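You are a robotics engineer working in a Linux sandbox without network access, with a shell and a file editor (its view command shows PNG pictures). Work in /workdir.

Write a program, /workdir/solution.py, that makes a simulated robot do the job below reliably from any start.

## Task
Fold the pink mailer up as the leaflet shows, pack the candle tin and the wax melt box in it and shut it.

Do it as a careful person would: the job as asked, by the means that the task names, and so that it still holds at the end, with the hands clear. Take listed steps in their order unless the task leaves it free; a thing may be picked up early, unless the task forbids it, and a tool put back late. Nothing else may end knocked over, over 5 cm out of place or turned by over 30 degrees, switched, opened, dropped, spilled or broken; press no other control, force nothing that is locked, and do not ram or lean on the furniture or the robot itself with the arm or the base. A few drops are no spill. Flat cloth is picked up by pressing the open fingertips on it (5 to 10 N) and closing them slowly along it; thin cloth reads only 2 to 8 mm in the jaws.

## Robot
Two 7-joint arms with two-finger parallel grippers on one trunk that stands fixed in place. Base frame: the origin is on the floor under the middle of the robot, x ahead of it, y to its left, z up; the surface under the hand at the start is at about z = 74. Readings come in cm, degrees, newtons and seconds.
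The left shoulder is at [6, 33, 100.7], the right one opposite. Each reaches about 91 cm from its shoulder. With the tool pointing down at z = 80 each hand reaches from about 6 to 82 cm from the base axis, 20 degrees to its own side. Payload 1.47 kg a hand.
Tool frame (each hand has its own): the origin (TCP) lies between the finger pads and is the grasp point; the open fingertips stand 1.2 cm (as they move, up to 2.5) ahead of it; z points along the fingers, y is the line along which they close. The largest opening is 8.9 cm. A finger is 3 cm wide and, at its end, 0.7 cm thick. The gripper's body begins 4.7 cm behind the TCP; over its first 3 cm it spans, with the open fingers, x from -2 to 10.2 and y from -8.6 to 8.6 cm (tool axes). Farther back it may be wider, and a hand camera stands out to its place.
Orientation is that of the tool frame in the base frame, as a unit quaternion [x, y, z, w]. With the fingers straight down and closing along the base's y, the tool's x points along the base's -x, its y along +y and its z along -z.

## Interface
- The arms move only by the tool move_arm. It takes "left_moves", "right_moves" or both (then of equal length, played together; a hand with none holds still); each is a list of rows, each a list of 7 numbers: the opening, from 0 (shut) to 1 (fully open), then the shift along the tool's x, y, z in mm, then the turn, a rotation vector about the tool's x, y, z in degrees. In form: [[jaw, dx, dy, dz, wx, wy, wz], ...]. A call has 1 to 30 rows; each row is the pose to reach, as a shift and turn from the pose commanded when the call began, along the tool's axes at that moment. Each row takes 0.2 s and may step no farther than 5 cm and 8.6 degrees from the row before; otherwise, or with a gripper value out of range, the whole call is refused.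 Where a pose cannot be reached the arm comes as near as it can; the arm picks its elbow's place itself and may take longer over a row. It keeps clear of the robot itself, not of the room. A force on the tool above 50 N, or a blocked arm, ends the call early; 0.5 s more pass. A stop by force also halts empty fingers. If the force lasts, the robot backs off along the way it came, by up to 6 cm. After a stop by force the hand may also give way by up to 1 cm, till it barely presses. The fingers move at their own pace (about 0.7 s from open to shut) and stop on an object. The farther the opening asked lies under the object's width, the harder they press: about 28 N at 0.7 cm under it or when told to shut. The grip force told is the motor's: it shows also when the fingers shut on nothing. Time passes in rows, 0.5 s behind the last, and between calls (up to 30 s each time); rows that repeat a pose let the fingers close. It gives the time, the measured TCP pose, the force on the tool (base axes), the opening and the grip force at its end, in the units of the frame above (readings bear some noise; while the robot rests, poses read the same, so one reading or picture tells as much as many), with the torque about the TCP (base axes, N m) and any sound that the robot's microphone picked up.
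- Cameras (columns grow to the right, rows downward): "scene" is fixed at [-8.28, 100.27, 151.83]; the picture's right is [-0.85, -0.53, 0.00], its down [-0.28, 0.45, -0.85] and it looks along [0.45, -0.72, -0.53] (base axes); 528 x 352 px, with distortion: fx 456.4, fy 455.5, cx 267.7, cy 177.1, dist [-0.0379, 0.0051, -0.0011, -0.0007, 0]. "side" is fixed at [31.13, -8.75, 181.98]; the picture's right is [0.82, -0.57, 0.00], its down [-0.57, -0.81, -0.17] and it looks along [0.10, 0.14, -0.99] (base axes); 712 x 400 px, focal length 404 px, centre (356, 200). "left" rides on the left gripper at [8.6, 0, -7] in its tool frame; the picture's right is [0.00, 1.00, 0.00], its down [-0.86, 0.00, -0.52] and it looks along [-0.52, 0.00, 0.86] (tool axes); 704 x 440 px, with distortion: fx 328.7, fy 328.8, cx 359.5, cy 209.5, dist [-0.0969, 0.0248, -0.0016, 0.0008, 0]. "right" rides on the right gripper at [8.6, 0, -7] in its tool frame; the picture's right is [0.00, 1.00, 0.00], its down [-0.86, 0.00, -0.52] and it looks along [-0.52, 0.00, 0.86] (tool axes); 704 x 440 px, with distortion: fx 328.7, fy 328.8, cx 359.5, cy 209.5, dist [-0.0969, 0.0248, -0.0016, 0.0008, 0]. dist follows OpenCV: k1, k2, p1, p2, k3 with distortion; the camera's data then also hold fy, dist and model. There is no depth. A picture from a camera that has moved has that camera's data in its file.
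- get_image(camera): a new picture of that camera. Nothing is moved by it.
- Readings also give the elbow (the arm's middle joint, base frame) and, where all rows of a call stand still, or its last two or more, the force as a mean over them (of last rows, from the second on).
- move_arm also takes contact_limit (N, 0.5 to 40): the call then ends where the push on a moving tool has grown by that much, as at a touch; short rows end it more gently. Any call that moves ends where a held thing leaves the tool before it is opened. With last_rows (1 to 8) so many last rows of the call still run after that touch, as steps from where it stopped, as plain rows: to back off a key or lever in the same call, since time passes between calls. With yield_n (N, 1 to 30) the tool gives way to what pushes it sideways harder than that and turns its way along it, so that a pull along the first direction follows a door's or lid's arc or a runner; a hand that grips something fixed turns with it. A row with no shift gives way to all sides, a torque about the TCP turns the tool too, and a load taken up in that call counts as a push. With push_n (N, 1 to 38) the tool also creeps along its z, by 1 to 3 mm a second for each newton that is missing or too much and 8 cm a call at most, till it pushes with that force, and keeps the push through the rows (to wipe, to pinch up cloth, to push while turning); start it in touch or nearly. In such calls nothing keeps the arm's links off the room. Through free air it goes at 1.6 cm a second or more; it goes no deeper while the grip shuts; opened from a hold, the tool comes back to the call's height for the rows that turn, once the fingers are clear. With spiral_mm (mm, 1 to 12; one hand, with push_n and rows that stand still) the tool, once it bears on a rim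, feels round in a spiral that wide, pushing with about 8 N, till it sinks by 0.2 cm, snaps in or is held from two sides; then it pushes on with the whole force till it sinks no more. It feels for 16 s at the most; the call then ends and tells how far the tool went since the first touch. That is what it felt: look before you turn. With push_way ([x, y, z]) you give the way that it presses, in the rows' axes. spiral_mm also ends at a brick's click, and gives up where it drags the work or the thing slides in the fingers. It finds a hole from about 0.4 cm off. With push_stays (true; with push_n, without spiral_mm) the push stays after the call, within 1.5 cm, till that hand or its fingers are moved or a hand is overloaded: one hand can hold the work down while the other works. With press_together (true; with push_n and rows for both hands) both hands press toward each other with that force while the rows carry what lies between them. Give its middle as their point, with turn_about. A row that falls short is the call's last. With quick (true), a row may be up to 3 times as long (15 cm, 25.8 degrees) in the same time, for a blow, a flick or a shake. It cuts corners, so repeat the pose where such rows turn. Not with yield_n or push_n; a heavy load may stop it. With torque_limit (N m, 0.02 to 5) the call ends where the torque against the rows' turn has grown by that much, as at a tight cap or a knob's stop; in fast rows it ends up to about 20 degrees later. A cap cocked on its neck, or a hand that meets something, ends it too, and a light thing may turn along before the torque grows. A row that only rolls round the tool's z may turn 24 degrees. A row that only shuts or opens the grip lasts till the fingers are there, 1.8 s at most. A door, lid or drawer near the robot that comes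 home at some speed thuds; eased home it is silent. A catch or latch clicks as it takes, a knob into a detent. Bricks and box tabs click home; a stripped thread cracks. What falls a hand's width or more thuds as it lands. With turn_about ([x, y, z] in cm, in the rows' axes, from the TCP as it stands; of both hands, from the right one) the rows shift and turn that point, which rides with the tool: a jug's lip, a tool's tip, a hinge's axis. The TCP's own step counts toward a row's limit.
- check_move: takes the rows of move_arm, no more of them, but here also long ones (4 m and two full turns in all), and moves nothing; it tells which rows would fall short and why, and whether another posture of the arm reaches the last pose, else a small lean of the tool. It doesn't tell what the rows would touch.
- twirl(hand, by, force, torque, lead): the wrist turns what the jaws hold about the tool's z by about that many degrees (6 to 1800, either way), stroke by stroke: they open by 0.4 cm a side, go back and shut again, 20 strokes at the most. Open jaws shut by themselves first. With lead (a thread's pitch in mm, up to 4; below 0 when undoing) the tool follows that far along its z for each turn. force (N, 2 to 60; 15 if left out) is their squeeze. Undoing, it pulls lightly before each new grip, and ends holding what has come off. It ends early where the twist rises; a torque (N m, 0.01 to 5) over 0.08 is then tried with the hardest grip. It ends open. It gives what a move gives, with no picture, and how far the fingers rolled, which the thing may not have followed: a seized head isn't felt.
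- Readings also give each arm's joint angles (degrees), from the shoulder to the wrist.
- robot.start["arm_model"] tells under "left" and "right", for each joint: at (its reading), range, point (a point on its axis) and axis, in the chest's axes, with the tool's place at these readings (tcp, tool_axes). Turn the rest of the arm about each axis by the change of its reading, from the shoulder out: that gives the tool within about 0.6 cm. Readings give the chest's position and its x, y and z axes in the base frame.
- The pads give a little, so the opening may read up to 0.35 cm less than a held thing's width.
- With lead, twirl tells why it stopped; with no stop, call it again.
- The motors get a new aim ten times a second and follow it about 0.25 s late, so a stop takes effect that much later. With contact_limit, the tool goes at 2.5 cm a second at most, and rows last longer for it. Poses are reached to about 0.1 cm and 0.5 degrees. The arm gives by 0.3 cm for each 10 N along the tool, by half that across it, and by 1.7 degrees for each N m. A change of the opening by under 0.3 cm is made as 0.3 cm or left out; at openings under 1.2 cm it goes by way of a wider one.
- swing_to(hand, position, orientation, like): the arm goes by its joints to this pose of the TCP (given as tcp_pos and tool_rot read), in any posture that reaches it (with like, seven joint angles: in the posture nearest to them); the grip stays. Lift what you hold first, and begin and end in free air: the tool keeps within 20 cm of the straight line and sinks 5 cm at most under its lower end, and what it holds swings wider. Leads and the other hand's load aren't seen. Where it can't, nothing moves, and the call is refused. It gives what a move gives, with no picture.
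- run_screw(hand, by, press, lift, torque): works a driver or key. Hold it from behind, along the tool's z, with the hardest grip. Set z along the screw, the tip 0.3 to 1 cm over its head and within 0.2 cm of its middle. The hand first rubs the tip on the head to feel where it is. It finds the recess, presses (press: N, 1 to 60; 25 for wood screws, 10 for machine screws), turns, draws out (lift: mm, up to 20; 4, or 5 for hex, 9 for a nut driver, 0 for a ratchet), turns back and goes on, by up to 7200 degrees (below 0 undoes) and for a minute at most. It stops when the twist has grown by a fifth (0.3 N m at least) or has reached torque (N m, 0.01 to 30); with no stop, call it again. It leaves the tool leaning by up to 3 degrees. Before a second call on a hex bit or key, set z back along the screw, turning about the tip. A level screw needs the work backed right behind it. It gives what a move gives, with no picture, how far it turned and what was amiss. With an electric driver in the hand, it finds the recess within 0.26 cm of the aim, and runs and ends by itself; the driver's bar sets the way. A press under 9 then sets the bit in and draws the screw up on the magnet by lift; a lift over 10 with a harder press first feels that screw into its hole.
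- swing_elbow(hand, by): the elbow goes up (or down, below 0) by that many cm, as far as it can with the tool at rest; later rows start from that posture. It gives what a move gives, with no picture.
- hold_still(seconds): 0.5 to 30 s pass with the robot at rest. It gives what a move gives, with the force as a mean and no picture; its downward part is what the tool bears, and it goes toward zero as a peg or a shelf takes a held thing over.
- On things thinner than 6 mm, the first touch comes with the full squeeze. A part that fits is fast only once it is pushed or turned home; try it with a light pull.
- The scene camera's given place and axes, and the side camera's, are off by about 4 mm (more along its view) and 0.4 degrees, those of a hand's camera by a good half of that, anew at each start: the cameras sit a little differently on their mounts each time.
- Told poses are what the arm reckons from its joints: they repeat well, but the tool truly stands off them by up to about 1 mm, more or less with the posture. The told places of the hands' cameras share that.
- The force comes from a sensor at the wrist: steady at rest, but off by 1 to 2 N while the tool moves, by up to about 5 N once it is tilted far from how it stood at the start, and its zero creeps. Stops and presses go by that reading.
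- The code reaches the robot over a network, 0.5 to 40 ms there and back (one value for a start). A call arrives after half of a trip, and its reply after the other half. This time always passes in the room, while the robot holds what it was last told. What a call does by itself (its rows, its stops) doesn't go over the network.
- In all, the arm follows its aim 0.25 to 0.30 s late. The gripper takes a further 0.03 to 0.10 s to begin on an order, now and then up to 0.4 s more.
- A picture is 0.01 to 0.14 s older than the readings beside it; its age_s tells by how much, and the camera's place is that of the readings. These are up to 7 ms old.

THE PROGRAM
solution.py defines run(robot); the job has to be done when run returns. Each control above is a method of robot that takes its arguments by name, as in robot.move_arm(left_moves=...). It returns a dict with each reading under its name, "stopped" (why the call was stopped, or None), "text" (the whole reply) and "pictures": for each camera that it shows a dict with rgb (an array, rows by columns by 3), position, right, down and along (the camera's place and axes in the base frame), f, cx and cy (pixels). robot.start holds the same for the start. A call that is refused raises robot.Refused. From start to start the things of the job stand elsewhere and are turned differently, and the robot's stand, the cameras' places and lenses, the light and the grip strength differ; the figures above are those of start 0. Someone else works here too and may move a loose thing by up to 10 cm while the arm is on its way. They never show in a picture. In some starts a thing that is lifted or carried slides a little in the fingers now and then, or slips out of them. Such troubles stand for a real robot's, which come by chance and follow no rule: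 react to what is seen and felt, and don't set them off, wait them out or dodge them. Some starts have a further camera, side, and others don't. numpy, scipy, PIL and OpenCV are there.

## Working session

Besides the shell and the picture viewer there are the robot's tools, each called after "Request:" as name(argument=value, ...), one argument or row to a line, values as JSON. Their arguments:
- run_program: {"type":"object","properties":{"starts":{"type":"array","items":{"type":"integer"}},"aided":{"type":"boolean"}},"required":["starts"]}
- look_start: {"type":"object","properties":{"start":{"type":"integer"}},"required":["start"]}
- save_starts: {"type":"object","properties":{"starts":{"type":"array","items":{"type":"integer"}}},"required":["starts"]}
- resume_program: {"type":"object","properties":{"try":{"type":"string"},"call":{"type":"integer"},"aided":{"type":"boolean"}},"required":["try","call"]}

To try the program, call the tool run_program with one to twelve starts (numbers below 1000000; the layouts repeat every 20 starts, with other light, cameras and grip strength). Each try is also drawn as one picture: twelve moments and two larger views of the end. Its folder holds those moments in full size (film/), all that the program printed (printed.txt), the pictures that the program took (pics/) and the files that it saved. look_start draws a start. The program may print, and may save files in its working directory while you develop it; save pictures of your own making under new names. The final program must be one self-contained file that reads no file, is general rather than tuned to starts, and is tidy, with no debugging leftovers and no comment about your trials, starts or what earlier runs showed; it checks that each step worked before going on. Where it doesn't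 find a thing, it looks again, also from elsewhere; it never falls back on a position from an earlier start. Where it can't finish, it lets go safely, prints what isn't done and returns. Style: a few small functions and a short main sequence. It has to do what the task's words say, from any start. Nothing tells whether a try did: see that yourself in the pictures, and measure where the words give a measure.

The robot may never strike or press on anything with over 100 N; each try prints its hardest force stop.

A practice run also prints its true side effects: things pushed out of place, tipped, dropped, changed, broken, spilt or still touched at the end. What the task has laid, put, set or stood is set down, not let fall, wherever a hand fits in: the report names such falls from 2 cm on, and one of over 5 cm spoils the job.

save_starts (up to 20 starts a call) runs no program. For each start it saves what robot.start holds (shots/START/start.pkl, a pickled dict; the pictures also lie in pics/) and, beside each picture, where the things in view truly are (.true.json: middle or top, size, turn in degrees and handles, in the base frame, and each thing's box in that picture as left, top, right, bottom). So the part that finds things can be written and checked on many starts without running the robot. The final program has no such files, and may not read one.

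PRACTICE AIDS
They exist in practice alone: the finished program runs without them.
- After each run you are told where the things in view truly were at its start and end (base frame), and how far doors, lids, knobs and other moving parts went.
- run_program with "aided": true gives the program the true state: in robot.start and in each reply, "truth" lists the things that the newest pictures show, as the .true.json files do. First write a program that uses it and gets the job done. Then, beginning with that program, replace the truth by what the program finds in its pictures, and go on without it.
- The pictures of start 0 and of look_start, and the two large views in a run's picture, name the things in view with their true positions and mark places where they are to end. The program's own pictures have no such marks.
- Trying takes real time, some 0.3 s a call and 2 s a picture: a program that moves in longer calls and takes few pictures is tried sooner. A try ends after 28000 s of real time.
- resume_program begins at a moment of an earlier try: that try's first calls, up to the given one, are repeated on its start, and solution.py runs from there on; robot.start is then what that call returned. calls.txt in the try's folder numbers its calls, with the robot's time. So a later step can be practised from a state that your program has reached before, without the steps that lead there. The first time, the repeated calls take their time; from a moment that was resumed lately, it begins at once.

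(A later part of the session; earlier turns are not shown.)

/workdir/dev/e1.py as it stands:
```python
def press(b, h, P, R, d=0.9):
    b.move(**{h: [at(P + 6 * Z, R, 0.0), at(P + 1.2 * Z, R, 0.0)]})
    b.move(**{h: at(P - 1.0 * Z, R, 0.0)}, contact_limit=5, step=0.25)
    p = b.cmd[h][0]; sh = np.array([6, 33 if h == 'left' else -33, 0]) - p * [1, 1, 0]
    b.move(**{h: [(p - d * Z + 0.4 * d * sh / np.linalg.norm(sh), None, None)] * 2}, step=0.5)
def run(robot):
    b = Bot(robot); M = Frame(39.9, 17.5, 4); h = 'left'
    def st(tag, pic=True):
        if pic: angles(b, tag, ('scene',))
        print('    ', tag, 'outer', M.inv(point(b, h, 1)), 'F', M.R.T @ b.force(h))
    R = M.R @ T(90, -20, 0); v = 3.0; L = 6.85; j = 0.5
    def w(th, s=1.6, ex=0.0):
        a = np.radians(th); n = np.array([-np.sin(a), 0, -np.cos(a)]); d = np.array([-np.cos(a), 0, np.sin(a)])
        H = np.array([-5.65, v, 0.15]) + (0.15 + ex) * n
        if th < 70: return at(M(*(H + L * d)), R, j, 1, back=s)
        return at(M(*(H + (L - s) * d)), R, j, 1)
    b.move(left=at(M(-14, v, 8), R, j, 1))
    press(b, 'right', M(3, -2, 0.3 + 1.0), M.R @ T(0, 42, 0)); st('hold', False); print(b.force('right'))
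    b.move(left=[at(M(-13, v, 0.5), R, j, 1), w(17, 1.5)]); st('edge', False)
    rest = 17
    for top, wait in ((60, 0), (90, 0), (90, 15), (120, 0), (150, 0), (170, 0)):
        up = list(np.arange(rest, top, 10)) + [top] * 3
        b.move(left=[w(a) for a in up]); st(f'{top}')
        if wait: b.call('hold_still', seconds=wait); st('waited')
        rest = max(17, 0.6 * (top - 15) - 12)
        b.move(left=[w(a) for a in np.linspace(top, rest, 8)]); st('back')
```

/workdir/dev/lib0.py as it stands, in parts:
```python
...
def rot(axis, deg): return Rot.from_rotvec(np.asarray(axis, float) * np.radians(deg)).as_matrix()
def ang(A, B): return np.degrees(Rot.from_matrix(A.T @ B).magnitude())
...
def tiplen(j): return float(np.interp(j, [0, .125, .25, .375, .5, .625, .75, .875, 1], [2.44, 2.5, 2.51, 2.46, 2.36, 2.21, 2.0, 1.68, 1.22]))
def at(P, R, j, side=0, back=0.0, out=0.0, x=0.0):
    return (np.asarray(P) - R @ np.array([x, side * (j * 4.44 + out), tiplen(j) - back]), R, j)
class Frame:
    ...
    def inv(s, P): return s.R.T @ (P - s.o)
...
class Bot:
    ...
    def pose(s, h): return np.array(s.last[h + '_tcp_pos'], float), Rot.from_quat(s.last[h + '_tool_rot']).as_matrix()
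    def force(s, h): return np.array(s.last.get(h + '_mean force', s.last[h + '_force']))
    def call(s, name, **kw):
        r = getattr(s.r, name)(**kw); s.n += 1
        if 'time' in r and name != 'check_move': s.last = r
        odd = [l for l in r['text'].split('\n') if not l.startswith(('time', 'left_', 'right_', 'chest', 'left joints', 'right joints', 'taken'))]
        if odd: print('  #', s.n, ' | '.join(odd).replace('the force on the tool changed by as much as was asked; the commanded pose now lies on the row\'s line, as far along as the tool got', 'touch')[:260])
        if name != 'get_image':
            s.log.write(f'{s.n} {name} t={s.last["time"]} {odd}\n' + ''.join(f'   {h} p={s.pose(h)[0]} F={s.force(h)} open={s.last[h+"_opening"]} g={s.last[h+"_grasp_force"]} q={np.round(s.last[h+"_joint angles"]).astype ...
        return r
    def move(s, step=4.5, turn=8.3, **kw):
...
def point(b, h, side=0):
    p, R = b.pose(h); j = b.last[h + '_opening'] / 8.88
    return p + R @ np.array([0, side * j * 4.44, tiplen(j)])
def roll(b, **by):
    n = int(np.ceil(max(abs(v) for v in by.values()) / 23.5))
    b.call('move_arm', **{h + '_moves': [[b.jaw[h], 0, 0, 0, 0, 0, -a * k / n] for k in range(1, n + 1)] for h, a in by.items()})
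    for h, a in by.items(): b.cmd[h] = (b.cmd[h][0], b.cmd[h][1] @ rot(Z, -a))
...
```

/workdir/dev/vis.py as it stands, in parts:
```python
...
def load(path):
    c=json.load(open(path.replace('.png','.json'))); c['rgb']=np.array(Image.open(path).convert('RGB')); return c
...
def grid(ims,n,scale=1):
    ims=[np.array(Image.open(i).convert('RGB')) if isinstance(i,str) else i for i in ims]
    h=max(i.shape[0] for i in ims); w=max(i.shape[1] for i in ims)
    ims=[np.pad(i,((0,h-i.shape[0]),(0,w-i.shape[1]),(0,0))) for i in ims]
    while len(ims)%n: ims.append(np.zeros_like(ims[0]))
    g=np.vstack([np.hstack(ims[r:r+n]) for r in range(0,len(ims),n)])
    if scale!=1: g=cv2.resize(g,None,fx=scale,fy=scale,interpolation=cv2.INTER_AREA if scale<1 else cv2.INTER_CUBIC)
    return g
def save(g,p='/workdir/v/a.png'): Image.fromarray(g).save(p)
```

Request:
resume_program(
  try="016_start9",
  call=15,
  aided=true,
)

```text
start 9: the program crashed; ended at 21 s after 2 calls; force stops 0; side effects: none; picture: runs/018_start9/film.png
truly, at the start (base frame, cm): pink mailer middle [39.6, 17.5, 74.1], turned -87.0 degrees; candle tin middle [43.9, -16.3, 75.3], turned 21.0 degrees; pink mailer inside top [40.0, 17.5, 74.3], turned -87.0 degrees; wax melt box middle [65.0, -4.6, 75.0], turned -135.0 degrees; pink mailer right inner wall middle [40.7, -2.8, 74.1], turned to 0.0 degrees (shut 90.0, open 0.0); pink mailer left outer wall middle [38.9, 30.2, 74.1], turned to -0.0 degrees (shut 90.0, open 0.0); pink mailer right wall top middle [40.5, 0.9, 74.1], turned to 0.0 degrees (shut 90.0, open 0.0); pink mailer left wall top middle [38.7, 34.0, 74.1], turned to 0.0 degrees (shut 90.0, open 0.0); red pillar candle middle [35.9, -34.0, 77.5], turned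 90.0 degrees; pink mailer left front ear middle [30.0, 28.5, 74.1], turned to -0.0 degrees (shut 90.0, open 0.0); pink mailer left back ear middle [47.9, 29.5, 74.1], turned to 0.0 degrees (shut 90.0, open 0.0); pink mailer front wall middle [30.5, 17.0, 74.1], turned to 0.0 degrees (shut 90.0, open 0.0); pink mailer back wall middle [48.7, 18.0, 74.1], turned to -0.0 degrees (shut 90.0, open 0.0); pink mailer left inner wall middle [38.5, 37.7, 74.1], turned to 0.0 degrees (shut 90.0, open 0.0); pink mailer right outer wall middle [40.3, 4.7, 74.1], turned to -0.0 degrees (shut 90.0, open 0.0); pink mailer right back ear middle [49.2, 6.5, 74.1], turned to 0.0 degrees (shut 90.0, open 0.0)
truly, at the end (base frame, cm): pink mailer middle [39.9, 17.5, 74.2], turned -86.0 degrees; candle tin middle [43.9, -16.3, 75.3], turned 21.0 degrees; pink mailer inside top [40.3, 17.5, 74.3], turned -86.0 degrees; wax melt box middle [65.0, -4.6, 75.0], turned -135.0 degrees; pink mailer front wall middle [31.0, 16.9, 75.1], turned to 16.6 degrees (shut 90.0, open 0.0); pink mailer back wall middle [49.0, 18.1, 74.2], turned to -0.1 degrees (shut 90.0, open 0.0); pink mailer left front ear middle [30.3, 28.4, 75.1], turned to 0.0 degrees (shut 90.0, open 0.0); pink mailer right back ear middle [49.5, 6.6, 74.2], turned to 0.1 degrees (shut 90.0, open 0.0); pink mailer right outer wall middle [40.7, 4.7, 74.2], turned to 0.1 degrees (shut 90.0, open 0.0); pink mailer right wall top middle [40.9, 0.9, 74.2], turned to -0.0 degrees (shut 90.0, open 0.0); pink mailer right front ear middle [31.8, 5.4, 75.1], turned to 0.0 degrees (shut 90.0, open 0.0); pink mailer lid middle [57.9, 18.6, 74.2], turned to 0.0 degrees (shut 90.0, open 0.0); pink mailer right lid wing middle [58.6,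 7.9, 74.2], turned to 0.0 degrees (shut 90.0, open 0.0); pink mailer right inner wall middle [41.2, -2.8, 74.2], turned to -0.0 degrees (shut 90.0, open 0.0); pink mailer left outer wall middle [39.1, 30.3, 74.2], turned to 0.0 degrees (shut 90.0, open 0.0); pink mailer left back ear middle [48.1, 29.6, 74.2], turned to 0.0 degrees (shut 90.0, open 0.0)
truly, parts that move: pink mailer right inner wall turns from 90 (shut) to 0 (open) degrees: 0 at the start, 0 to 0 on the way, -0 at the end; pink mailer left outer wall turns from 90 (shut) to 0 (open) degrees: -0 at the start, -0 to -0 on the way, 0 at the end; pink mailer right wall top turns from 90 (shut) to 0 (open) degrees: 0 at the start, 0 to 0 on the way, -0 at the end; pink mailer left wall top turns from 90 (shut) to 0 (open) degrees: 0 at the start, 0 to 0 on the way, -0 at the end; pink mailer left front ear turns from 90 (shut) to 0 (open) degrees: -0 at the start, -0 to -0 on the way, 0 at the end; pink mailer left back ear turns from 90 (shut) to 0 (open) degrees: 0 at the start, 0 to 0 on the way, 0 at the end; pink mailer front wall turns from 90 (shut) to 0 (open) degrees: 0 at the start, 0 to 16.6 on the way, 16.6 at the end; pink mailer back wall turns from 90 (shut) to 0 (open) degrees: -0 at the start, -0.1 to -0 on the way, -0.1 at the end
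  # 2 right hand out of reach, approached as far as the arm can: row 9 (row 9: the arm is stretched; short by 4.1 cm and 5.0 degrees)
 t=21.2 left p=[27.03 19.49 84.94] F=[-0.4  0.2 -0.2] open=4.48 g=0.0 q=[ 43 -51  -3 181 -27  38 -26]
 t=21.2 right p=[44.57 12.54 85.55] F=[ 0.5 -1.2  1.1] open=0.0 g=22.8 q=[  45   74  -28   22   48  118 -144]
Traceback (most recent call last):
  File "solution.py", line 114, in run
    press(b, 'right', M(3, -2, 0.3 + 1.0), M.R @ T(0, 42, 0)); st('hold', False); print(b.force('right'))
    ~~~~~^^^^^^^^^^^^^^^^^^^^^^^^^^^^^^^^^^^^^^^^^^^^^^^^^^^^
  File "solution.py", line 98, in press
    b.move(**{h: [at(P + 6 * Z, R, 0.0), at(P + 1.2 * Z, R, 0.0)]})
    ~~~~~~^^^^^^^^^^^^^^^^^^^^^^^^^^^^^^^^^^^^^^^^^^^^^^^^^^^^^^^^^
  File "solution.py", line 65, in move
    s.show(); raise Short(f'{h} err {q-p} {re:.1f}')
              ^^^^^^^^^^^^^^^^^^^^^^^^^^^^^^^^^^^^^^
<run_path>.Short: right err [-0.09 -3.29  7.24] 4.7
```

```bash
cd /workdir && python3 -c "
import pickle,numpy as np
for k in (9,15):
    s=pickle.load(open(f'shots/{k}/start.pkl','rb'))
    print(s['chest position'], s['chest axes'])
    if k==9:
      for h in ('left','right'):
        m=s['arm_model'][h]; print(h, type(m), m.keys() if hasattr(m,'keys') else '')
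        for kk,v in m.items():
            if kk=='joints':
                for j in v: print('  ',j)
            else: print(' ',kk,v)
import glob,json
for k in range(20):
    s=pickle.load(open(f'shots/{k}/start.pkl','rb'))
    T={}
    for f in glob.glob(f'shots/{k}/pics/*.true.json'):
        for t in json.load(open(f))['things']: T[t['name']]=t
    g=lambda n:(T[n]['centre'][:2],T[n].get('yaw')) if n in T else None
    print(k,s['chest position'],'M',g('pink mailer')[0],g('pink mailer')[1]+90,'tin',g('candle tin'),'wax',g('wax melt box'),'red',g('red pillar candle'))
"
```

```text
[-0.01, -0.0, 100.71] [[1.0, 0.0004, 0.0], [-0.0004, 1.0, 0.0], [0.0, 0.0, 1.0]]
left <class 'dict'> dict_keys(['at', 'range', 'point', 'axis', 'slides', 'tcp', 'tool_axes'])
  at [60.48, -33.65, -33.7, 122.62, -17.93, 86.53, -147.35]
  range [[-175.0, 175.0], [-116.0, 118.0], [-175.0, 175.0], [-3.0, 181.0], [-175.0, 175.0], [-95.0, 178.0], [-175.0, 175.0]]
  point [[6.0, 33.0, 0.0], [6.0, 33.0, 0.0], [-2.0, 47.13, 24.39], [2.32, 45.4, 26.81], [32.8, 28.77, 32.1], [32.8, 28.77, 32.1], [39.2, 24.68, 22.4]]
  axis [[0.0, 0.0, -1.0], [0.8702, 0.4928, 0.0], [0.2731, -0.4822, -0.8324], [0.4963, 0.8119, -0.3075], [-0.8413, 0.5372, 0.0604], [0.5382, 0.8428, -0.0002], [0.0001, 0.0002, 1.0]]
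  slides [False, False, False, False, False, False, False]
  tcp [39.2, 24.68, 7.42]
  tool_axes [[-1.0, -0.0016, 0.0001], [-0.0016, 1.0, -0.0002], [-0.0001, -0.0002, -1.0]]
right <class 'dict'> dict_keys(['at', 'range', 'point', 'axis', 'slides', 'tcp', 'tool_axes'])
  at [83.4, -17.86, -49.55, 113.93, -13.77, 78.27, -141.9]
  range [[-175.0, 175.0], [-116.0, 118.0], [-175.0, 175.0], [-3.0, 181.0], [-175.0, 175.0], [-95.0, 178.0], [-175.0, 175.0]]
  point [[6.0, -33.0, 0.0], [6.0, -33.0, 0.0], [4.97, -41.93, 27.89], [9.31, -39.17, 28.93], [38.03, -18.97, 29.31], [38.03, -18.97, 29.31], [44.0, -14.28, 19.6]]
  axis [[0.0, 0.0, 1.0], [-0.9934, 0.1149, 0.0], [-0.0352, -0.3047, 0.9518], [-0.5613, 0.794, 0.2334], [0.7701, 0.6044, -0.2041], [-0.6173, 0.7867, 0.0003], [-0.0009, -0.0003, -1.0]]
  slides [False, False, False, False, False, False, False]
  tcp [43.99, -14.29, 4.62]
  tool_axes [[-1.0, -0.0004, 0.0009], [-0.0004, 1.0, -0.0003], [-0.0009, -0.0003, -1.0]]
[-0.01, 0.02, 100.71] [[1.0, 0.0004, 0.0], [-0.0004, 1.0, 0.0], [0.0, 0.0, 1.0]]
0 [0.01, -0.01, 100.69] M [34.8, 12.0] -12.0 tin ([42.7, -19.0], -169.0) wax ([35.7, -30.7], -170.0) red None
1 [-0.01, -0.0, 100.7] M [37.1, 20.9] 32.0 tin ([31.9, -3.4], -163.0) wax ([61.8, 5.3], -104.0) red ([35.9, -29.0], 90.0)
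2 [-0.0, -0.0, 100.69] M [37.0, 17.2] -34.0 tin ([37.6, -17.4], -113.0) wax ([57.3, -11.2], -14.0) red None
3 [-0.01, -0.0, 100.69] M [33.7, 13.7] -17.0 tin ([28.4, -18.3], -98.0) wax ([37.5, -13.2], -47.0) red None
4 [0.01, 0.0, 100.69] M [39.5, 19.5] -28.0 tin ([46.0, -11.5], 74.0) wax ([53.5, -22.2], -32.0) red None
5 [-0.01, 0.0, 100.71] M [42.3, 14.7] 22.0 tin ([46.0, -13.8], 143.0) wax ([36.0, -8.9], 107.0) red None
6 [0.0, -0.01, 100.67] M [38.9, 25.4] -38.0 tin ([39.2, -11.4], 171.0) wax ([50.3, -7.8], -5.0) red ([35.9, -34.0], 90.0)
7 [0.01, 0.01, 100.68] M [34.7, 5.0] 5.0 tin ([47.1, -19.7], -72.0) wax ([33.5, -30.1], 132.0) red ([35.9, -49.0], 90.0)
8 [-0.01, -0.0, 100.69] M [32.7, 17.1] 6.0 tin ([36.3, -13.2], -56.0) wax ([52.3, -5.0], -87.0) red None
9 [-0.01, -0.0, 100.71] M [39.6, 17.5] 3.0 tin ([43.9, -16.3], 21.0) wax ([65.0, -4.6], -135.0) red ([35.9, -34.0], 90.0)
10 [0.01, -0.01, 100.68] M [44.6, 2.1] -4.0 tin ([60.6, -27.4], 86.0) wax ([62.7, -16.9], -20.0) red None
11 [-0.01, -0.0, 100.7] M [36.4, 23.0] 20.0 tin ([57.9, 8.4], 80.0) wax ([51.4, -16.0], 52.0) red None
12 [-0.01, -0.01, 100.7] M [36.9, 20.5] 13.0 tin ([30.8, -1.6], -97.0) wax ([34.6, -19.0], 8.0) red None
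13 [-0.01, 0.01, 100.72] M [37.6, 18.8] 16.0 tin ([58.3, -2.2], -8.0) wax ([31.1, -21.4], -34.0) red None
14 [0.01, -0.0, 100.71] M [41.7, 26.0] 14.0 tin ([58.6, -13.1], -72.0) wax ([48.6, -10.5], 150.0) red None
15 [-0.01, 0.02, 100.71] M [53.4, 21.4] 4.0 tin ([53.7, -14.2], -74.0) wax ([66.3, -24.4], 98.0) red ([50.9, -39.0], 90.0)
16 [0.01, 0.01, 100.71] M [33.8, 10.5] -10.0 tin ([31.8, -26.0], 49.0) wax ([43.0, -22.6], -169.0) red ([30.9, -44.0], 90.0)
17 [-0.0, 0.01, 100.71] M [41.7, 15.8] 30.0 tin ([46.8, -12.0], 165.0) wax ([61.0, -11.0], 42.0) red None
18 [0.0, -0.01, 100.69] M [34.2, 26.0] -5.0 tin ([46.3, 1.1], -3.0) wax ([31.0, -9.4], -93.0) red ([35.9, -29.0], 90.0)
19 [-0.0, 0.0, 100.72] M [42.1, 11.2] 8.0 tin ([33.5, -20.5], -38.0) wax ([53.2, -18.7], -15.0) red ([35.9, -34.0], 90.0)
```

```bash
cd /workdir && python3 - <<'EOF'
s=open('dev/e1.py').read()
s=s.replace("press(b, 'right', M(3, -2, 0.3 + 1.0), M.R @ T(0, 42, 0))","roll(b, right=-180); press(b, 'right', M(3.3, -6, 0.3 + 0.5), M.R @ T(180, 0, -35))").replace("v = 3.0; L","v = 0.0; L").replace("v = 0.0; L","v = -2.8 + 5.6 * 1; L")
open('dev/e1.py','w').write(s)
EOF
cat dev/lib0.py dev/e1.py > solution.py
cat > dev/kin.py <<'EOF'
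import numpy as np, pickle
from scipy.spatial.transform import Rotation as Rot
S0 = pickle.load(open('/workdir/shots/9/start.pkl', 'rb'))
class Arm:
    def __init__(s, h):
        m = S0['arm_model'][h]; s.q0 = np.radians(m['at']); s.lim = np.radians(m['range']); c = np.array([0, 0, 100.7])
        s.p = np.array(m['point']) + c; s.a = np.array(m['axis']); s.tcp = np.array(m['tcp']) + c; s.R = np.array(m['tool_axes']).T
    def fk(s, q):
        R = np.eye(3); t = np.zeros(3); P = []; A = []
        for i in range(7):
            P.append(R @ s.p[i] + t); A.append(R @ s.a[i])
            Q = Rot.from_rotvec(s.a[i] * (q[i] - s.q0[i])).as_matrix()
            t = t + R @ (s.p[i] - Q @ s.p[i]); R = R @ Q
        return R @ s.tcp + t, R @ s.R, np.array(P), np.array(A)
    def ik(s, p, R, q, it=60):
        q = q.copy()
        for k in range(it):
            t, Q, P, A = s.fk(q)
            e = np.r_[p - t, 20 * Rot.from_matrix(R @ Q.T).as_rotvec()]
            if np.linalg.norm(e) < 0.02: break
            J = np.vstack([np.cross(A, t - P).T, 20 * A.T]); e *= min(1, 8 / np.linalg.norm(e))
            for _ in range(3):
                d = J.T @ np.linalg.solve(J @ J.T + 1.0 * np.eye(6), e)
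                bad = ((q + d < s.lim[:, 0]) | (q + d > s.lim[:, 1]))
                if not bad.any(): break
                J = J * ~bad
            q = np.clip(q + d, s.lim[:, 0], s.lim[:, 1])
        t, Q, P, A = s.fk(q)
        return q, np.linalg.norm(np.r_[p - t, 20 * Rot.from_matrix(R @ Q.T).as_rotvec()])
if __name__ == '__main__':
    for h in ('left', 'right'):
        a = Arm(h); q = a.q0.copy()
        best = max((np.linalg.norm(a.fk(np.r_[q[:3], np.radians(e), q[4:]])[2][4] - a.p[0]), e) for e in range(-3, 60))
        print(h, 'max', best, 'min', np.linalg.norm(a.fk(np.r_[q[:3], np.radians(181), q[4:]])[2][4] - a.p[0]))
    print(Arm('left').fk(np.radians([43,-51,-3,181,-27,38,-26]))[:3], Arm('right').fk(np.radians([45,74,-28,22,48,118,-144]))[:3])
EOF
python3 dev/kin.py
```

```text
left max (np.float64(64.8892814422835), 23) min 13.398472314726547
right max (np.float64(64.87965009199756), 23) min 13.402786816373295
(array([27.12505948, 19.27330619, 85.16329583]), array([[ 0.060195  , -0.93577998,  0.34741127],
       [-0.9981807 , -0.05775561,  0.01738225],
       [ 0.0037987 , -0.34782569, -0.93755177]]), array([[  6.        ,  33.        , 100.7       ],
       [  6.        ,  33.        , 100.7       ],
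       [-10.65432427,  48.53096438, 119.13777721],
       [ -8.059544  ,  46.48087955, 123.20913663],
       [ 15.02794595,  25.4650612 , 107.11955655],
       [ 15.02794595,  25.4650612 , 107.11955655],
       [ 21.92373072,  19.01159297,  99.20886757]])) (array([44.53339417, 12.60309631, 85.7754034 ]), array([[-0.79120445, -0.06134698, -0.60846785],
       [-0.0496135 ,  0.99811533, -0.03611856],
       [ 0.6095367 ,  0.00161061, -0.79275673]]), array([[  6.        , -33.        , 100.7       ],
       [  6.        , -33.        , 100.7       ],
       [ 25.91855752, -13.08388524, 108.77820149],
       [ 28.56171406, -13.92655813, 104.3241667 ],
       [ 54.95865645,   8.73509994, 109.08583513],
       [ 54.95865645,   8.73509994, 109.08583513],
       [ 53.64515056,  13.14947662,  97.65302792]]))
```

Request:
resume_program(
  try="016_start9",
  call=15,
  aided=true,
)

```text
start 9: the program ran to its end; ended at 74 s after 32 calls; force stops 1, the hardest at 50 N; side effects: mailer is still touched; mailer front is still touched; picture: runs/019_start9/film.png
truly, at the start (base frame, cm): pink mailer middle [39.6, 17.5, 74.1], turned -87.0 degrees; candle tin middle [43.9, -16.3, 75.3], turned 21.0 degrees; pink mailer inside top [40.0, 17.5, 74.3], turned -87.0 degrees; wax melt box middle [65.0, -4.6, 75.0], turned -135.0 degrees; pink mailer right inner wall middle [40.7, -2.8, 74.1], turned to 0.0 degrees (shut 90.0, open 0.0); pink mailer left outer wall middle [38.9, 30.2, 74.1], turned to -0.0 degrees (shut 90.0, open 0.0); pink mailer right wall top middle [40.5, 0.9, 74.1], turned to 0.0 degrees (shut 90.0, open 0.0); pink mailer left wall top middle [38.7, 34.0, 74.1], turned to 0.0 degrees (shut 90.0, open 0.0); red pillar candle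 middle [35.9, -34.0, 77.5], turned 90.0 degrees; pink mailer left front ear middle [30.0, 28.5, 74.1], turned to -0.0 degrees (shut 90.0, open 0.0); pink mailer left back ear middle [47.9, 29.5, 74.1], turned to 0.0 degrees (shut 90.0, open 0.0); pink mailer front wall middle [30.5, 17.0, 74.1], turned to 0.0 degrees (shut 90.0, open 0.0); pink mailer back wall middle [48.7, 18.0, 74.1], turned to -0.0 degrees (shut 90.0, open 0.0); pink mailer left inner wall middle [38.5, 37.7, 74.1], turned to 0.0 degrees (shut 90.0, open 0.0); pink mailer right outer wall middle [40.3, 4.7, 74.1], turned to -0.0 degrees (shut 90.0, open 0.0); pink mailer right back ear middle [49.2, 6.5, 74.1], turned to 0.0 degrees (shut 90.0, open 0.0)
truly, at the end (base frame, cm): pink mailer middle [43.0, 18.1, 74.1], turned -95.0 degrees; candle tin middle [43.9, -16.3, 75.3], turned 21.0 degrees; pink mailer inside top [43.4, 18.0, 74.3], turned -95.0 degrees; wax melt box middle [65.0, -4.6, 75.0], turned -135.0 degrees; pink mailer front wall middle [37.4, 18.6, 77.6], turned to 91.1 degrees (shut 90.0, open 0.0); pink mailer right outer wall middle [41.8, 5.3, 74.2], turned to 0.2 degrees (shut 90.0, open 0.0); pink mailer right front ear middle [36.3, 7.1, 77.5], turned to -0.7 degrees (shut 90.0, open 0.0); pink mailer right back ear middle [50.8, 5.8, 74.2], turned to 1.1 degrees (shut 90.0, open 0.0); pink mailer right wall top middle [41.4, 1.6, 74.2], turned to -0.1 degrees (shut 90.0, open 0.0); pink mailer left front ear middle [38.4, 30.1, 77.5], turned to -0.7 degrees (shut 90.0, open 0.0); pink mailer back wall middle [52.0, 17.2, 74.2], turned to 0.0 degrees (shut 90.0, open 0.0); pink mailer right inner wall middle [41.1, -2.1, 74.2], turned to -0.1 degrees (shut 90.0, open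 0.0); pink mailer left outer wall middle [44.1, 30.8, 74.2], turned to 0.0 degrees (shut 90.0, open 0.0); pink mailer right lid wing middle [59.9, 5.7, 74.2], turned to 0.2 degrees (shut 90.0, open 0.0); pink mailer left wall top middle [44.5, 34.6, 74.2], turned to -0.0 degrees (shut 90.0, open 0.0); pink mailer left back ear middle [52.9, 28.7, 74.2], turned to 0.4 degrees (shut 90.0, open 0.0)
truly, parts that move: pink mailer right inner wall turns from 90 (shut) to 0 (open) degrees: 0 at the start, -0.1 to 0 on the way, -0.1 at the end; pink mailer left outer wall turns from 90 (shut) to 0 (open) degrees: -0 at the start, -0 to 0.3 on the way, 0 at the end; pink mailer right wall top turns from 90 (shut) to 0 (open) degrees: 0 at the start, -0.1 to 0 on the way, -0.1 at the end; pink mailer left wall top turns from 90 (shut) to 0 (open) degrees: 0 at the start, -0.1 to 0 on the way, -0 at the end; pink mailer left front ear turns from 90 (shut) to 0 (open) degrees: -0 at the start, -11.5 to -0 on the way, -0.7 at the end; pink mailer left back ear turns from 90 (shut) to 0 (open) degrees: 0 at the start, 0 to 0.4 on the way, 0.4 at the end; pink mailer front wall turns from 90 (shut) to 0 (open) degrees: 0 at the start, 0 to 140.6 on the way, 91.1 at the end; pink mailer back wall turns from 90 (shut) to 0 (open) degrees: -0 at the start, -0.1 to 0.4 on the way, 0 at the end
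0.0, 17.6, 74.2] -87.0 0 FW=54.8 FL [-3.77  1.46 -0.9 ] FR [ 1.06  1.19 11.68]
     60 outer [-8.92  2.83  4.31] F [-3.66  1.72 -0.9 ]
[10] back t=32.7 [40.0, 17.6, 74.1] -87.0 0 FW=25.6 FL [-0.3  0.1  0. ] FR [ 1.1  1.1 11.6]
     back outer [-11.74   2.74   0.43] F [-0.29  0.12  0.  ]
[12] 90 t=35.6 [40.1, 17.6, 74.2] -88.0 0 FW=83.7 FL [-3.95  0.17 -0.16] FR [ 2.26  1.3  10.9 ]
     90 outer [-6.03  2.71  5.32] F [-3.93  0.45 -0.16]
[14] back t=37.8 [40.1, 17.6, 74.1] -88.0 0 FW=41.4 FL [-0.3  0.1  0.1] FR [ 2.3  1.2 10.9]
     back outer [-10.93   2.74   2.24] F [-0.29  0.12  0.1 ]
[16] 90 t=40.3 [40.2, 17.6, 74.1] -88.0 0 FW=84.4 FL [-3.71  0.48  0.82] FR [ 2.49  1.27 10.83]
     90 outer [-5.88  2.7   5.3 ] F [-3.67  0.74  0.82]
[18] waited t=55.9 [40.2, 17.6, 74.1] -88.0 0 FW=84.6 FL [-3.46  0.35  0.57] FR [ 2.45  1.13 10.94]
     waited outer [-5.86  2.7   5.3 ] F [-3.43  0.59  0.57]
[20] back t=58.1 [40.2, 17.7, 74.1] -88.0 0 FW=48.5 FL [-0.2  0.2 -0.3] FR [ 2.5  1.  10.9]
     back outer [-10.94   2.73   2.17] F [-0.19  0.21 -0.3 ]
[22] 120 t=61.2 [40.2, 17.7, 74.1] -88.0 0 FW=114.6 FL [-2.72 -0.44  2.71] FR [ 2.32  1.08 11.01]
     120 outer [-3.24  2.65  4.76] F [-2.74 -0.25  2.71]
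[24] back t=63.5 [40.2, 17.7, 74.1] -88.0 0 FW=58.3 FL [-0.3  0.2  0. ] FR [ 2.2  0.9 11.2]
     back outer [-9.55  2.73  3.79] F [-0.29  0.22  0.  ]
  # 25 stops so far: 1, the hardest at 50 N | stopped in row 13 (right hand): the force on the tool passed its limit at 50 N (the readings are from after the stop); the commanded pose is now the measured one
[26] 150 t=66.6 [40.9, 17.8, 74.1] -89.0 0 FW=136.0 LFE=-4.1 RBE=1.2 RFE=-4.1 FL [-9.51  1.11 14.63] FR [ 1.63 -0.9  14.54]
     150 outer [-1.5   2.62  3.22] F [-9.41  1.77 14.63]
  # 27 stops so far: 1, the hardest at 50 N
[28] back t=68.8 [41.3, 18.0, 74.1] -90.0 0 FW=71.4 LFE=-1.1 RBE=1.2 RFE=-1.1 FL [-0.2  0.1  0. ] FR [ 0.7 -0.1  1.3]
     back outer [-7.67  2.82  4.94] F [-0.19  0.11  0.  ]
  # 29 stops so far: 1, the hardest at 50 N
[30] 170 t=72.8 [42.7, 18.1, 74.1] -95.0 0 FW=140.6 LFE=-11.5 RBE=1.1 RFE=-11.5 FL [-6.29  1.01 14.69] FR [0.86 0.02 1.34]
     170 outer [-0.87  2.68  1.42] F [-6.2   1.45 14.69]
  # 31 stops so far: 1, the hardest at 50 N | stopped in row 5 (left hand): the held thing left the tool; the commanded pose is now the measured one
[32] back t=74.2 [43.0, 18.1, 74.1] -95.0 0 FW=91.2 RBE=1.1 FL [-0.6  0.5 -0.1] FR [0.8 0.6 1.1]
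     back outer [-2.45  2.78  4.28] F [-0.56  0.54 -0.1 ]
```

```bash
cd /workdir
cat > dev/geo.py <<'EOF'
import numpy as np, sys
sys.path.insert(0, '/workdir/dev')
from lib0 import rot, T, at, tiplen, Frame, X, Y, Z
def hand_boxes(j):
    g = 4.44 * j; t = tiplen(j); B = {}
    for s in (1, -1):
        y = lambda a, b: tuple(sorted((s * a, s * b)))
        B[f'tip{s}'] = ((-1.55, 1.55), y(g, g + .7), (t - .8, t))
        B[f'fin{s}'] = ((-1.55, 1.55), y(g, g + 1.3), (t - 4, t - .8))
        B[f'mid{s}'] = ((-.7, .7), y(g + .3, g + 3.0), (t - 5.6, t - 4.0))
        B[f'link{s}'] = ((-.7, .7), y(g * .5, min(g + 4.8, 8.8)), (t - 7.4, t - 5.4))
    B['palm'] = ((-2.3, 2.3), (-4.7, 4.7), (-8, -4.4)); B['palm2'] = ((-3.3, 3.3), (-4.7, 4.7), (-12, -8))
    B['back'] = ((-5.6, -3), (-1.6, 1.6), (-11.5, -7.7)); B['cam'] = ((7.6, 10.8), (-1.5, 1.5), (-9.5, -6.0))
    B['brk'] = ((3, 9), (-.8, .8), (-10.5, -8.2)); B['flange'] = ((-3.7, 3.7), (-3.7, 3.7), (-18, -12)); B['wrist'] = ((-4.6, 4.6), (-4.6, 4.6), (-32, -18))
    return {k: np.array(v, float) for k, v in B.items()}
def hand_pts(pose):
    p, R, j = pose; out = {}
    for k, b in hand_boxes(j).items():
        g = np.stack(np.meshgrid(*[np.linspace(a, c, max(2, int((c - a) / .7) + 1)) for a, c in b]), -1).reshape(-1, 3)
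        out[k] = p + g @ R.T
    return out
def dist(pose, clouds, skip=()):
    p, R, j = pose; res = []
    for k, b in hand_boxes(j).items():
        if k.startswith(tuple(skip)) and skip: continue
        for n, P in clouds.items():
            q = np.abs((P - p) @ R - b.mean(1)) - (b[:, 1] - b[:, 0]) / 2
            res.append((float((np.linalg.norm(np.maximum(q, 0), axis=1) + np.minimum(q.max(1), 0)).min()), k, n))
    return sorted(res)
def fill(poly, res=.4):
    import cv2
    poly = np.array(poly, float); lo, hi = poly.min(0), poly.max(0)
    g = np.stack(np.meshgrid(np.arange(lo[0], hi[0] + res, res), np.arange(lo[1], hi[1] + res, res)), -1).reshape(-1, 2)
    c = poly.astype(np.float32); g = g[[cv2.pointPolygonTest(c, (float(a), float(b)), False) >= 0 for a, b in g]]
    e = [a + (b - a) * t for a, b in zip(poly, np.roll(poly, -1, 0)) for t in np.linspace(0, 1, int(np.linalg.norm(b - a) / .25) + 2)]
    return np.c_[np.vstack([g, e]), np.full(len(g) + len(e), .15)]
rect = lambda a, b, c, d: [(a, c), (b, c), (b, d), (a, d)]
PAN = {'base': (None, None, None, rect(-5.65, 5.65, -9.33, 9.33)),
       'FW': ('base', (-5.65, 0), Y, rect(-12.5, -5.65, -9, 9)), 'BW': ('base', (5.65, 0), -Y, rect(5.65, 12.55, -9, 9)),
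       'lid': ('BW', (12.55, 0), -Y, rect(12.55, 23.51, -8.2, 8.2)), 'TF': ('lid', (23.51, 0), -Y, [(23.51, -7.75), (28.5, -7.75), (29.75, -6), (29.75, 6), (28.5, 7.75), (23.51, 7.75)])}
for n, s in (('L', 1), ('R', -1)):
    m = lambda P: [(u, s * v) for u, v in P]
    ear = [(5.95, 9), (12.3, 9), (12.1, 11.8), (10.7, 14.2), (5.95, 14.2)]
    PAN[n + 'FE'] = ('FW', (0, 9 * s), s * X, m([(-u, v) for u, v in ear])); PAN[n + 'BE'] = ('BW', (0, 9 * s), s * X, m(ear))
    PAN[n + 'OW'] = ('base', (0, 9.33 * s), s * X, m(rect(-5.8, 5.8, 9.33, 16.23))); PAN[n + 'WT'] = (n + 'OW', (0, 16.23 * s), s * X, m(rect(-5.6, 5.6, 16.23, 16.91)))
    PAN[n + 'IW'] = (n + 'WT', (0, 16.91 * s), s * X, m([(-5.4, 16.91), (5.4, 16.91), (5.05, 23.65), (-5.05, 23.65)]))
    PAN[n + 'LW'] = ('lid', (0, 8.2 * s), s * X, m([(12.8, 8.2), (22.8, 8.2), (20.8, 14.2), (17.6, 14.2), (14.9, 11.8)]))
PTS = {k: fill(v[3]) for k, v in PAN.items()}
def mailer(M, **ang):
    F = {'base': (np.eye(3), np.zeros(3))}; out = {}
    for k, (par, o, ax, _) in PAN.items():
        if par:
            Q = rot(ax, ang.get(k, ang.get(k[1:], 0) if len(k) == 3 and k[0] in 'LR' else 0)); o = np.array([*o, .15]); R, t = F[par]; F[k] = (R @ Q, t + R @ (o - Q @ o))
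        R, t = F[k]; out[k] = M.o + (PTS[k] @ R.T + t) @ M.R.T
    return out
def report(pose, clouds, skip=('tip',), n=3, other=None):
    c = dict(clouds)
    if other is not None: c.update({'o.' + k: v for k, v in hand_pts(other).items()})
    low = sorted((float(v[:, 2].min() - 74), k, 'table') for k, v in hand_pts(pose).items() if not k.startswith(('tip', 'fin')))
    return ' '.join(f'{k}/{m}={d:.1f}' for d, k, m in sorted(dist(pose, c, skip) + low[:1])[:n])
EOF
cat > /tmp/t.py <<'EOF'
import sys; sys.path.insert(0,'/workdir/dev')
from geo import *
M = Frame(39.9, 17.5, 4); L=6.85
H = at(M(3.3,-6,.3), M.R@T(180,0,-35), 0)
def w(th, R, j, v, s=1.6):
    a = np.radians(th); n = np.array([-np.sin(a), 0, -np.cos(a)]); d = np.array([-np.cos(a), 0, np.sin(a)])
    return at(M(*(np.array([-5.65, v, 0.15]) + .15*n + (L - s) * d)), R, j, 1)
for th in (120,140,160):
    print(th, report(w(th, M.R@T(90,-20,0), .5, 2.8), {}, other=H), '| holder', report(H, mailer(M,FW=th), skip=('tip','fin')))
EOF
python3 /tmp/t.py
```

```text
120 cam/o.palm2=2.9 cam/o.flange=3.9 cam/o.palm=4.2 | holder mid1/ROW=1.7 link1/ROW=1.8 mid1/table=1.9
140 cam/o.palm2=1.4 cam/o.palm=2.4 cam/o.flange=3.5 | holder mid1/ROW=1.7 palm/RFE=1.7 link1/ROW=1.8
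160 cam/o.palm2=0.3 cam/o.palm=1.2 cam/o.back=2.6 | holder mid1/ROW=1.7 palm/RFE=1.8 link1/ROW=1.8
```

```bash
cd /workdir && ls runs/019_start9/film runs/019_start9/pics | head -50; python3 -c "
import sys,glob; sys.path.insert(0,'dev')
from vis import *
f=sorted(glob.glob('runs/019_start9/pics/*scene.png'))
save(grid([np.array(Image.open(x).convert('RGB'))[60:290,150:420] for x in f[-6:]],3,1.5))"
```

```text
runs/019_start9/film:
00_15s.png
01_27s.png
02_31s.png
03_36s.png
04_38s.png
05_56s.png
06_56s.png
07_61s.png
08_64s.png
09_69s.png
10_73s.png
11_74s.png

runs/019_start9/pics:
029_scene.json
029_scene.png
031_scene.json
031_scene.png
033_scene.json
033_scene.png
035_scene.json
035_scene.png
037_scene.json
037_scene.png
040_scene.json
040_scene.png
042_scene.json
042_scene.png
044_scene.json
044_scene.png
046_scene.json
046_scene.png
048_scene.json
048_scene.png
050_scene.json
050_scene.png
052_scene.json
052_scene.png
054_scene.json
054_scene.png
```

View /workdir/v/a.png

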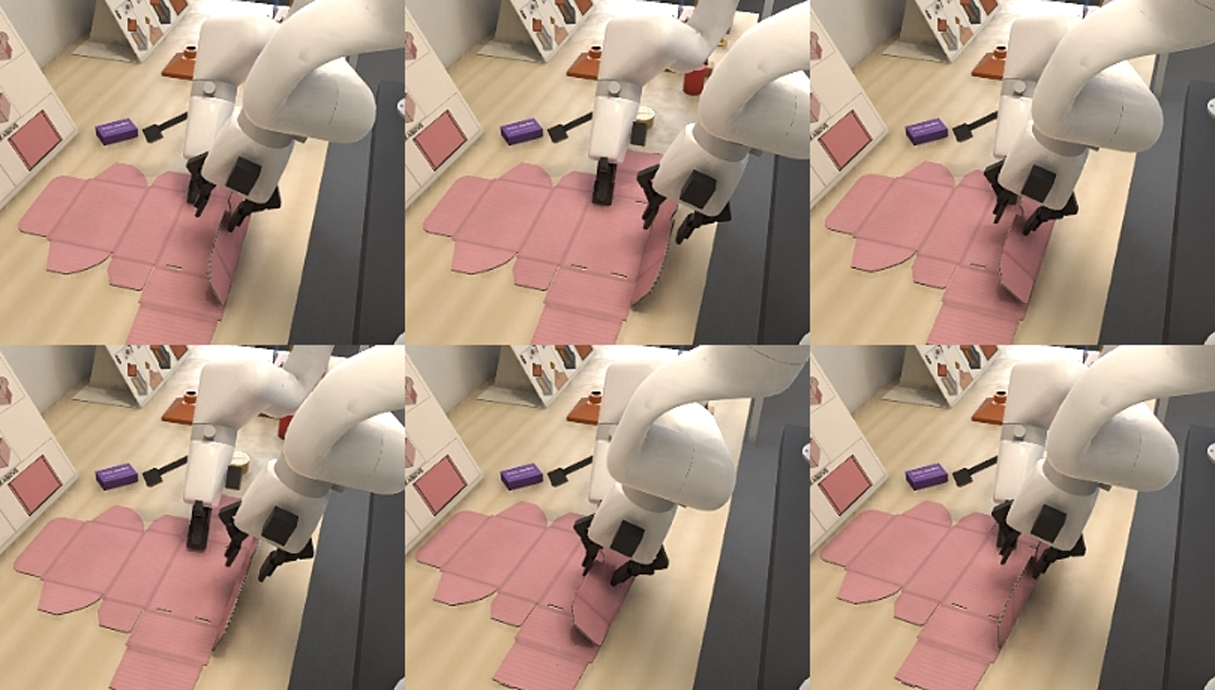

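```bash
cd /workdir && sed -n 36,42p runs/019_start9/calls.txt; python3 - <<'EOF'
s=open('dev/e1.py').read()
i=s.index("    b.move(left=at(M(-14")
s=s[:i].replace("M = Frame(39.9, 17.5, 4)","M = Frame(40.2, 17.7, 2)").replace("v = -2.8 + 5.6 * 1","v = 4.0").replace("        print('    ', tag, 'outer', M.inv(point(b, h, 1)), 'F', M.R.T @ b.force(h))\n","")+'''    b.cmd['right'] = (b.cmd['right'][0] + [-0.1, -0.15, -0.6], b.cmd['right'][1]); b.jaw['right'] = 0
    b.move(right=[(b.cmd['right'][0] + [-0.1, -0.15, -0.6], None, None)] * 2); print(b.force('right'))
    b.cmd['right'] = b.pose('right')
    for top, wait in ((120, 0), (120, 0), (130, 0), (130, 3), (130, 10), (130, 30)):
        b.move(left=[w(a) for a in list(np.arange(60, top, 12)) + [top] * 2])
        if wait: b.call('hold_still', seconds=wait)
        st(f'{top} {wait}')
        b.move(left=[w(a) for a in np.linspace(top, 50, 7)]); st('back')
    b.call('hold_still', seconds=30); st('waited')
'''
s=s.replace("    b.cmd['right'] = (b.cmd['right'][0] + [-0.1, -0.15, -0.6], b.cmd['right'][1]); b.jaw['right'] = 0\n    b.move(right=[(b.cmd['right'][0] + [-0.1, -0.15, -0.6], None, None)] * 2); print(b.force('right'))\n    b.cmd['right'] = b.pose('right')\n","")
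open('dev/e1.py','w').write(s)
EOF
cat dev/e1.py | tail -22; cat dev/lib0.py dev/e1.py > solution.py
```

```text
36 61.2 s move_arm
37 61.2 s get_image
38 63.5 s move_arm
39 63.5 s get_image
40 66.6 s move_arm
41 66.6 s get_image
42 68.8 s move_arm
def press(b, h, P, R, d=0.9):
    b.move(**{h: [at(P + 6 * Z, R, 0.0), at(P + 1.2 * Z, R, 0.0)]})
    b.move(**{h: at(P - 1.0 * Z, R, 0.0)}, contact_limit=5, step=0.25)
    p = b.cmd[h][0]; sh = np.array([6, 33 if h == 'left' else -33, 0]) - p * [1, 1, 0]
    b.move(**{h: [(p - d * Z + 0.4 * d * sh / np.linalg.norm(sh), None, None)] * 2}, step=0.5)
def run(robot):
    b = Bot(robot); M = Frame(40.2, 17.7, 2); h = 'left'
    def st(tag, pic=True):
        if pic: angles(b, tag, ('scene',))
    R = M.R @ T(90, -20, 0); v = 4.0; L = 6.85; j = 0.5
    def w(th, s=1.6, ex=0.0):
        a = np.radians(th); n = np.array([-np.sin(a), 0, -np.cos(a)]); d = np.array([-np.cos(a), 0, np.sin(a)])
        H = np.array([-5.65, v, 0.15]) + (0.15 + ex) * n
        if th < 70: return at(M(*(H + L * d)), R, j, 1, back=s)
        return at(M(*(H + (L - s) * d)), R, j, 1)
    for top, wait in ((120, 0), (120, 0), (130, 0), (130, 3), (130, 10), (130, 30)):
        b.move(left=[w(a) for a in list(np.arange(60, top, 12)) + [top] * 2])
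        if wait: b.call('hold_still', seconds=wait)
        st(f'{top} {wait}')
        b.move(left=[w(a) for a in np.linspace(top, 50, 7)]); st('back')
    b.call('hold_still', seconds=30); st('waited')
```

Request:
resume_program(
  try="019_start9",
  call=38,
  aided=true,
)

```text
start 9: the program ran to its end; ended at 164 s after 29 calls; force stops 0; side effects: mailer is still touched; picture: runs/020_start9/film.png
truly, at the start (base frame, cm): pink mailer middle [39.6, 17.5, 74.1], turned -87.0 degrees; candle tin middle [43.9, -16.3, 75.3], turned 21.0 degrees; pink mailer inside top [40.0, 17.5, 74.3], turned -87.0 degrees; wax melt box middle [65.0, -4.6, 75.0], turned -135.0 degrees; pink mailer right inner wall middle [40.7, -2.8, 74.1], turned to 0.0 degrees (shut 90.0, open 0.0); pink mailer left outer wall middle [38.9, 30.2, 74.1], turned to -0.0 degrees (shut 90.0, open 0.0); pink mailer right wall top middle [40.5, 0.9, 74.1], turned to 0.0 degrees (shut 90.0, open 0.0); pink mailer left wall top middle [38.7, 34.0, 74.1], turned to 0.0 degrees (shut 90.0, open 0.0); red pillar candle middle [35.9, -34.0, 77.5], turned 90.0 degrees; pink mailer left front ear middle [30.0, 28.5, 74.1], turned to -0.0 degrees (shut 90.0, open 0.0); pink mailer left back ear middle [47.9, 29.5, 74.1], turned to 0.0 degrees (shut 90.0, open 0.0); pink mailer front wall middle [30.5, 17.0, 74.1], turned to 0.0 degrees (shut 90.0, open 0.0); pink mailer back wall middle [48.7, 18.0, 74.1], turned to -0.0 degrees (shut 90.0, open 0.0); pink mailer left inner wall middle [38.5, 37.7, 74.1], turned to 0.0 degrees (shut 90.0, open 0.0); pink mailer right outer wall middle [40.3, 4.7, 74.1], turned to -0.0 degrees (shut 90.0, open 0.0); pink mailer right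 back ear middle [49.2, 6.5, 74.1], turned to 0.0 degrees (shut 90.0, open 0.0)
truly, at the end (base frame, cm): pink mailer middle [40.2, 17.7, 74.1], turned -88.0 degrees; candle tin middle [43.9, -16.3, 75.3], turned 21.0 degrees; pink mailer inside top [40.6, 17.7, 74.3], turned -88.0 degrees; wax melt box middle [65.0, -4.6, 75.0], turned -135.0 degrees; pink mailer front wall middle [33.7, 17.5, 77.5], turned to 75.6 degrees (shut 90.0, open 0.0); pink mailer right outer wall middle [40.6, 4.9, 74.2], turned to 0.0 degrees (shut 90.0, open 0.0); pink mailer right back ear middle [49.5, 6.4, 74.2], turned to 0.0 degrees (shut 90.0, open 0.0); pink mailer left front ear middle [33.4, 29.0, 77.4], turned to 0.0 degrees (shut 90.0, open 0.0); pink mailer back wall middle [49.3, 17.9, 74.1], turned to 0.0 degrees (shut 90.0, open 0.0); pink mailer right wall top middle [40.7, 1.1, 74.2], turned to -0.0 degrees (shut 90.0, open 0.0); pink mailer right front ear middle [34.1, 6.0, 77.4], turned to 0.0 degrees (shut 90.0, open 0.0); pink mailer right inner wall middle [40.8, -2.6, 74.2], turned to -0.0 degrees (shut 90.0, open 0.0); pink mailer left outer wall middle [39.8, 30.5, 74.2], turned to -0.0 degrees (shut 90.0, open 0.0); pink mailer right lid wing middle [58.6, 7.4, 74.2], turned to 0.0 degrees (shut 90.0, open 0.0); pink mailer left wall top middle [39.7, 34.2, 74.2], turned to -0.0 degrees (shut 90.0, open 0.0); pink mailer lid middle [58.3, 18.2, 74.2], turned to -0.0 degrees (shut 90.0, open 0.0)
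truly, parts that move: pink mailer right inner wall turns from 90 (shut) to 0 (open) degrees: 0 at the start, 0 to 0 on the way, -0 at the end; pink mailer left outer wall turns from 90 (shut) to 0 (open) degrees: -0 at the start, -0 to -0 on the way, -0 at the end; pink mailer right wall top turns from 90 (shut) to 0 (open) degrees: 0 at the start, 0 to 0 on the way, -0 at the end; pink mailer left wall top turns from 90 (shut) to 0 (open) degrees: 0 at the start, 0 to 0 on the way, -0 at the end; pink mailer left front ear turns from 90 (shut) to 0 (open) degrees: -0 at the start, -0 to -0 on the way, 0 at the end; pink mailer left back ear turns from 90 (shut) to 0 (open) degrees: 0 at the start, 0 to 0 on the way, 0 at the end; pink mailer front wall turns from 90 (shut) to 0 (open) degrees: 0 at the start, 0 to 128.2 on the way, 75.6 at the end; pink mailer back wall turns from 90 (shut) to 0 (open) degrees: -0 at the start, -0.1 to 0.4 on the way, 0 at the end
[2] 120 0 t=65.5 [40.2, 17.7, 74.1] -88.0 0 FW=117.9 FL [-3.3  1.4  1.1] FR [ 2.2  1.  11. ]
[4] back t=67.5 [40.2, 17.7, 74.1] -88.0 0 FW=62.1 FL [-0.2  0.2 -0.3] FR [ 2.2  0.8 11.2]
[6] 120 0 t=69.6 [40.2, 17.7, 74.1] -88.0 0 FW=117.5 FL [-2.6 -0.3  0.7] FR [ 2.2  0.9 11.1]
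[8] back t=71.6 [40.2, 17.7, 74.1] -88.0 0 FW=64.3 FL [-0.3  0.1 -0.1] FR [ 2.1  0.4 11.3]
[10] 130 0 t=73.9 [40.2, 17.7, 74.1] -88.0 0 FW=127.9 FL [-1.8 -0.4  2.6] FR [ 2.1  0.8 11.2]
[12] back t=75.9 [40.2, 17.7, 74.1] -88.0 0 FW=68.5 FL [-0.3  0.3 -0.1] FR [ 2.1  0.9 11.2]
[15] 130 3 t=81.7 [40.2, 17.7, 74.1] -88.0 0 FW=127.4 FL [-1.51  0.88  2.11] FR [ 2.05  0.92 11.25]
[17] back t=83.8 [40.2, 17.7, 74.1] -88.0 0 FW=73.8 FL [-0.2  0.2 -0.1] FR [ 1.9  0.6 11.2]
[20] 130 10 t=96.6 [40.2, 17.7, 74.1] -88.0 0 FW=128.0 FL [-1.2   0.2   2.33] FR [ 1.91  0.75 11.25]
[22] back t=98.6 [40.2, 17.7, 74.1] -88.0 0 FW=75.7 FL [-0.3  0.1  0.1] FR [ 1.9  0.6 11.3]
[25] 130 30 t=131.4 [40.2, 17.7, 74.1] -88.0 0 FW=127.7 FL [-1.36 -0.17  2.12] FR [ 1.67  0.51 11.41]
[27] back t=133.5 [40.2, 17.7, 74.1] -88.0 0 FW=75.7 FL [0.1 0.1 0.1] FR [ 1.6  0.4 11.5]
[29] waited t=164.1 [40.2, 17.7, 74.1] -88.0 0 FW=75.6 FL [-0.02  0.16  0.08] FR [ 1.29  0.26 11.62]
```

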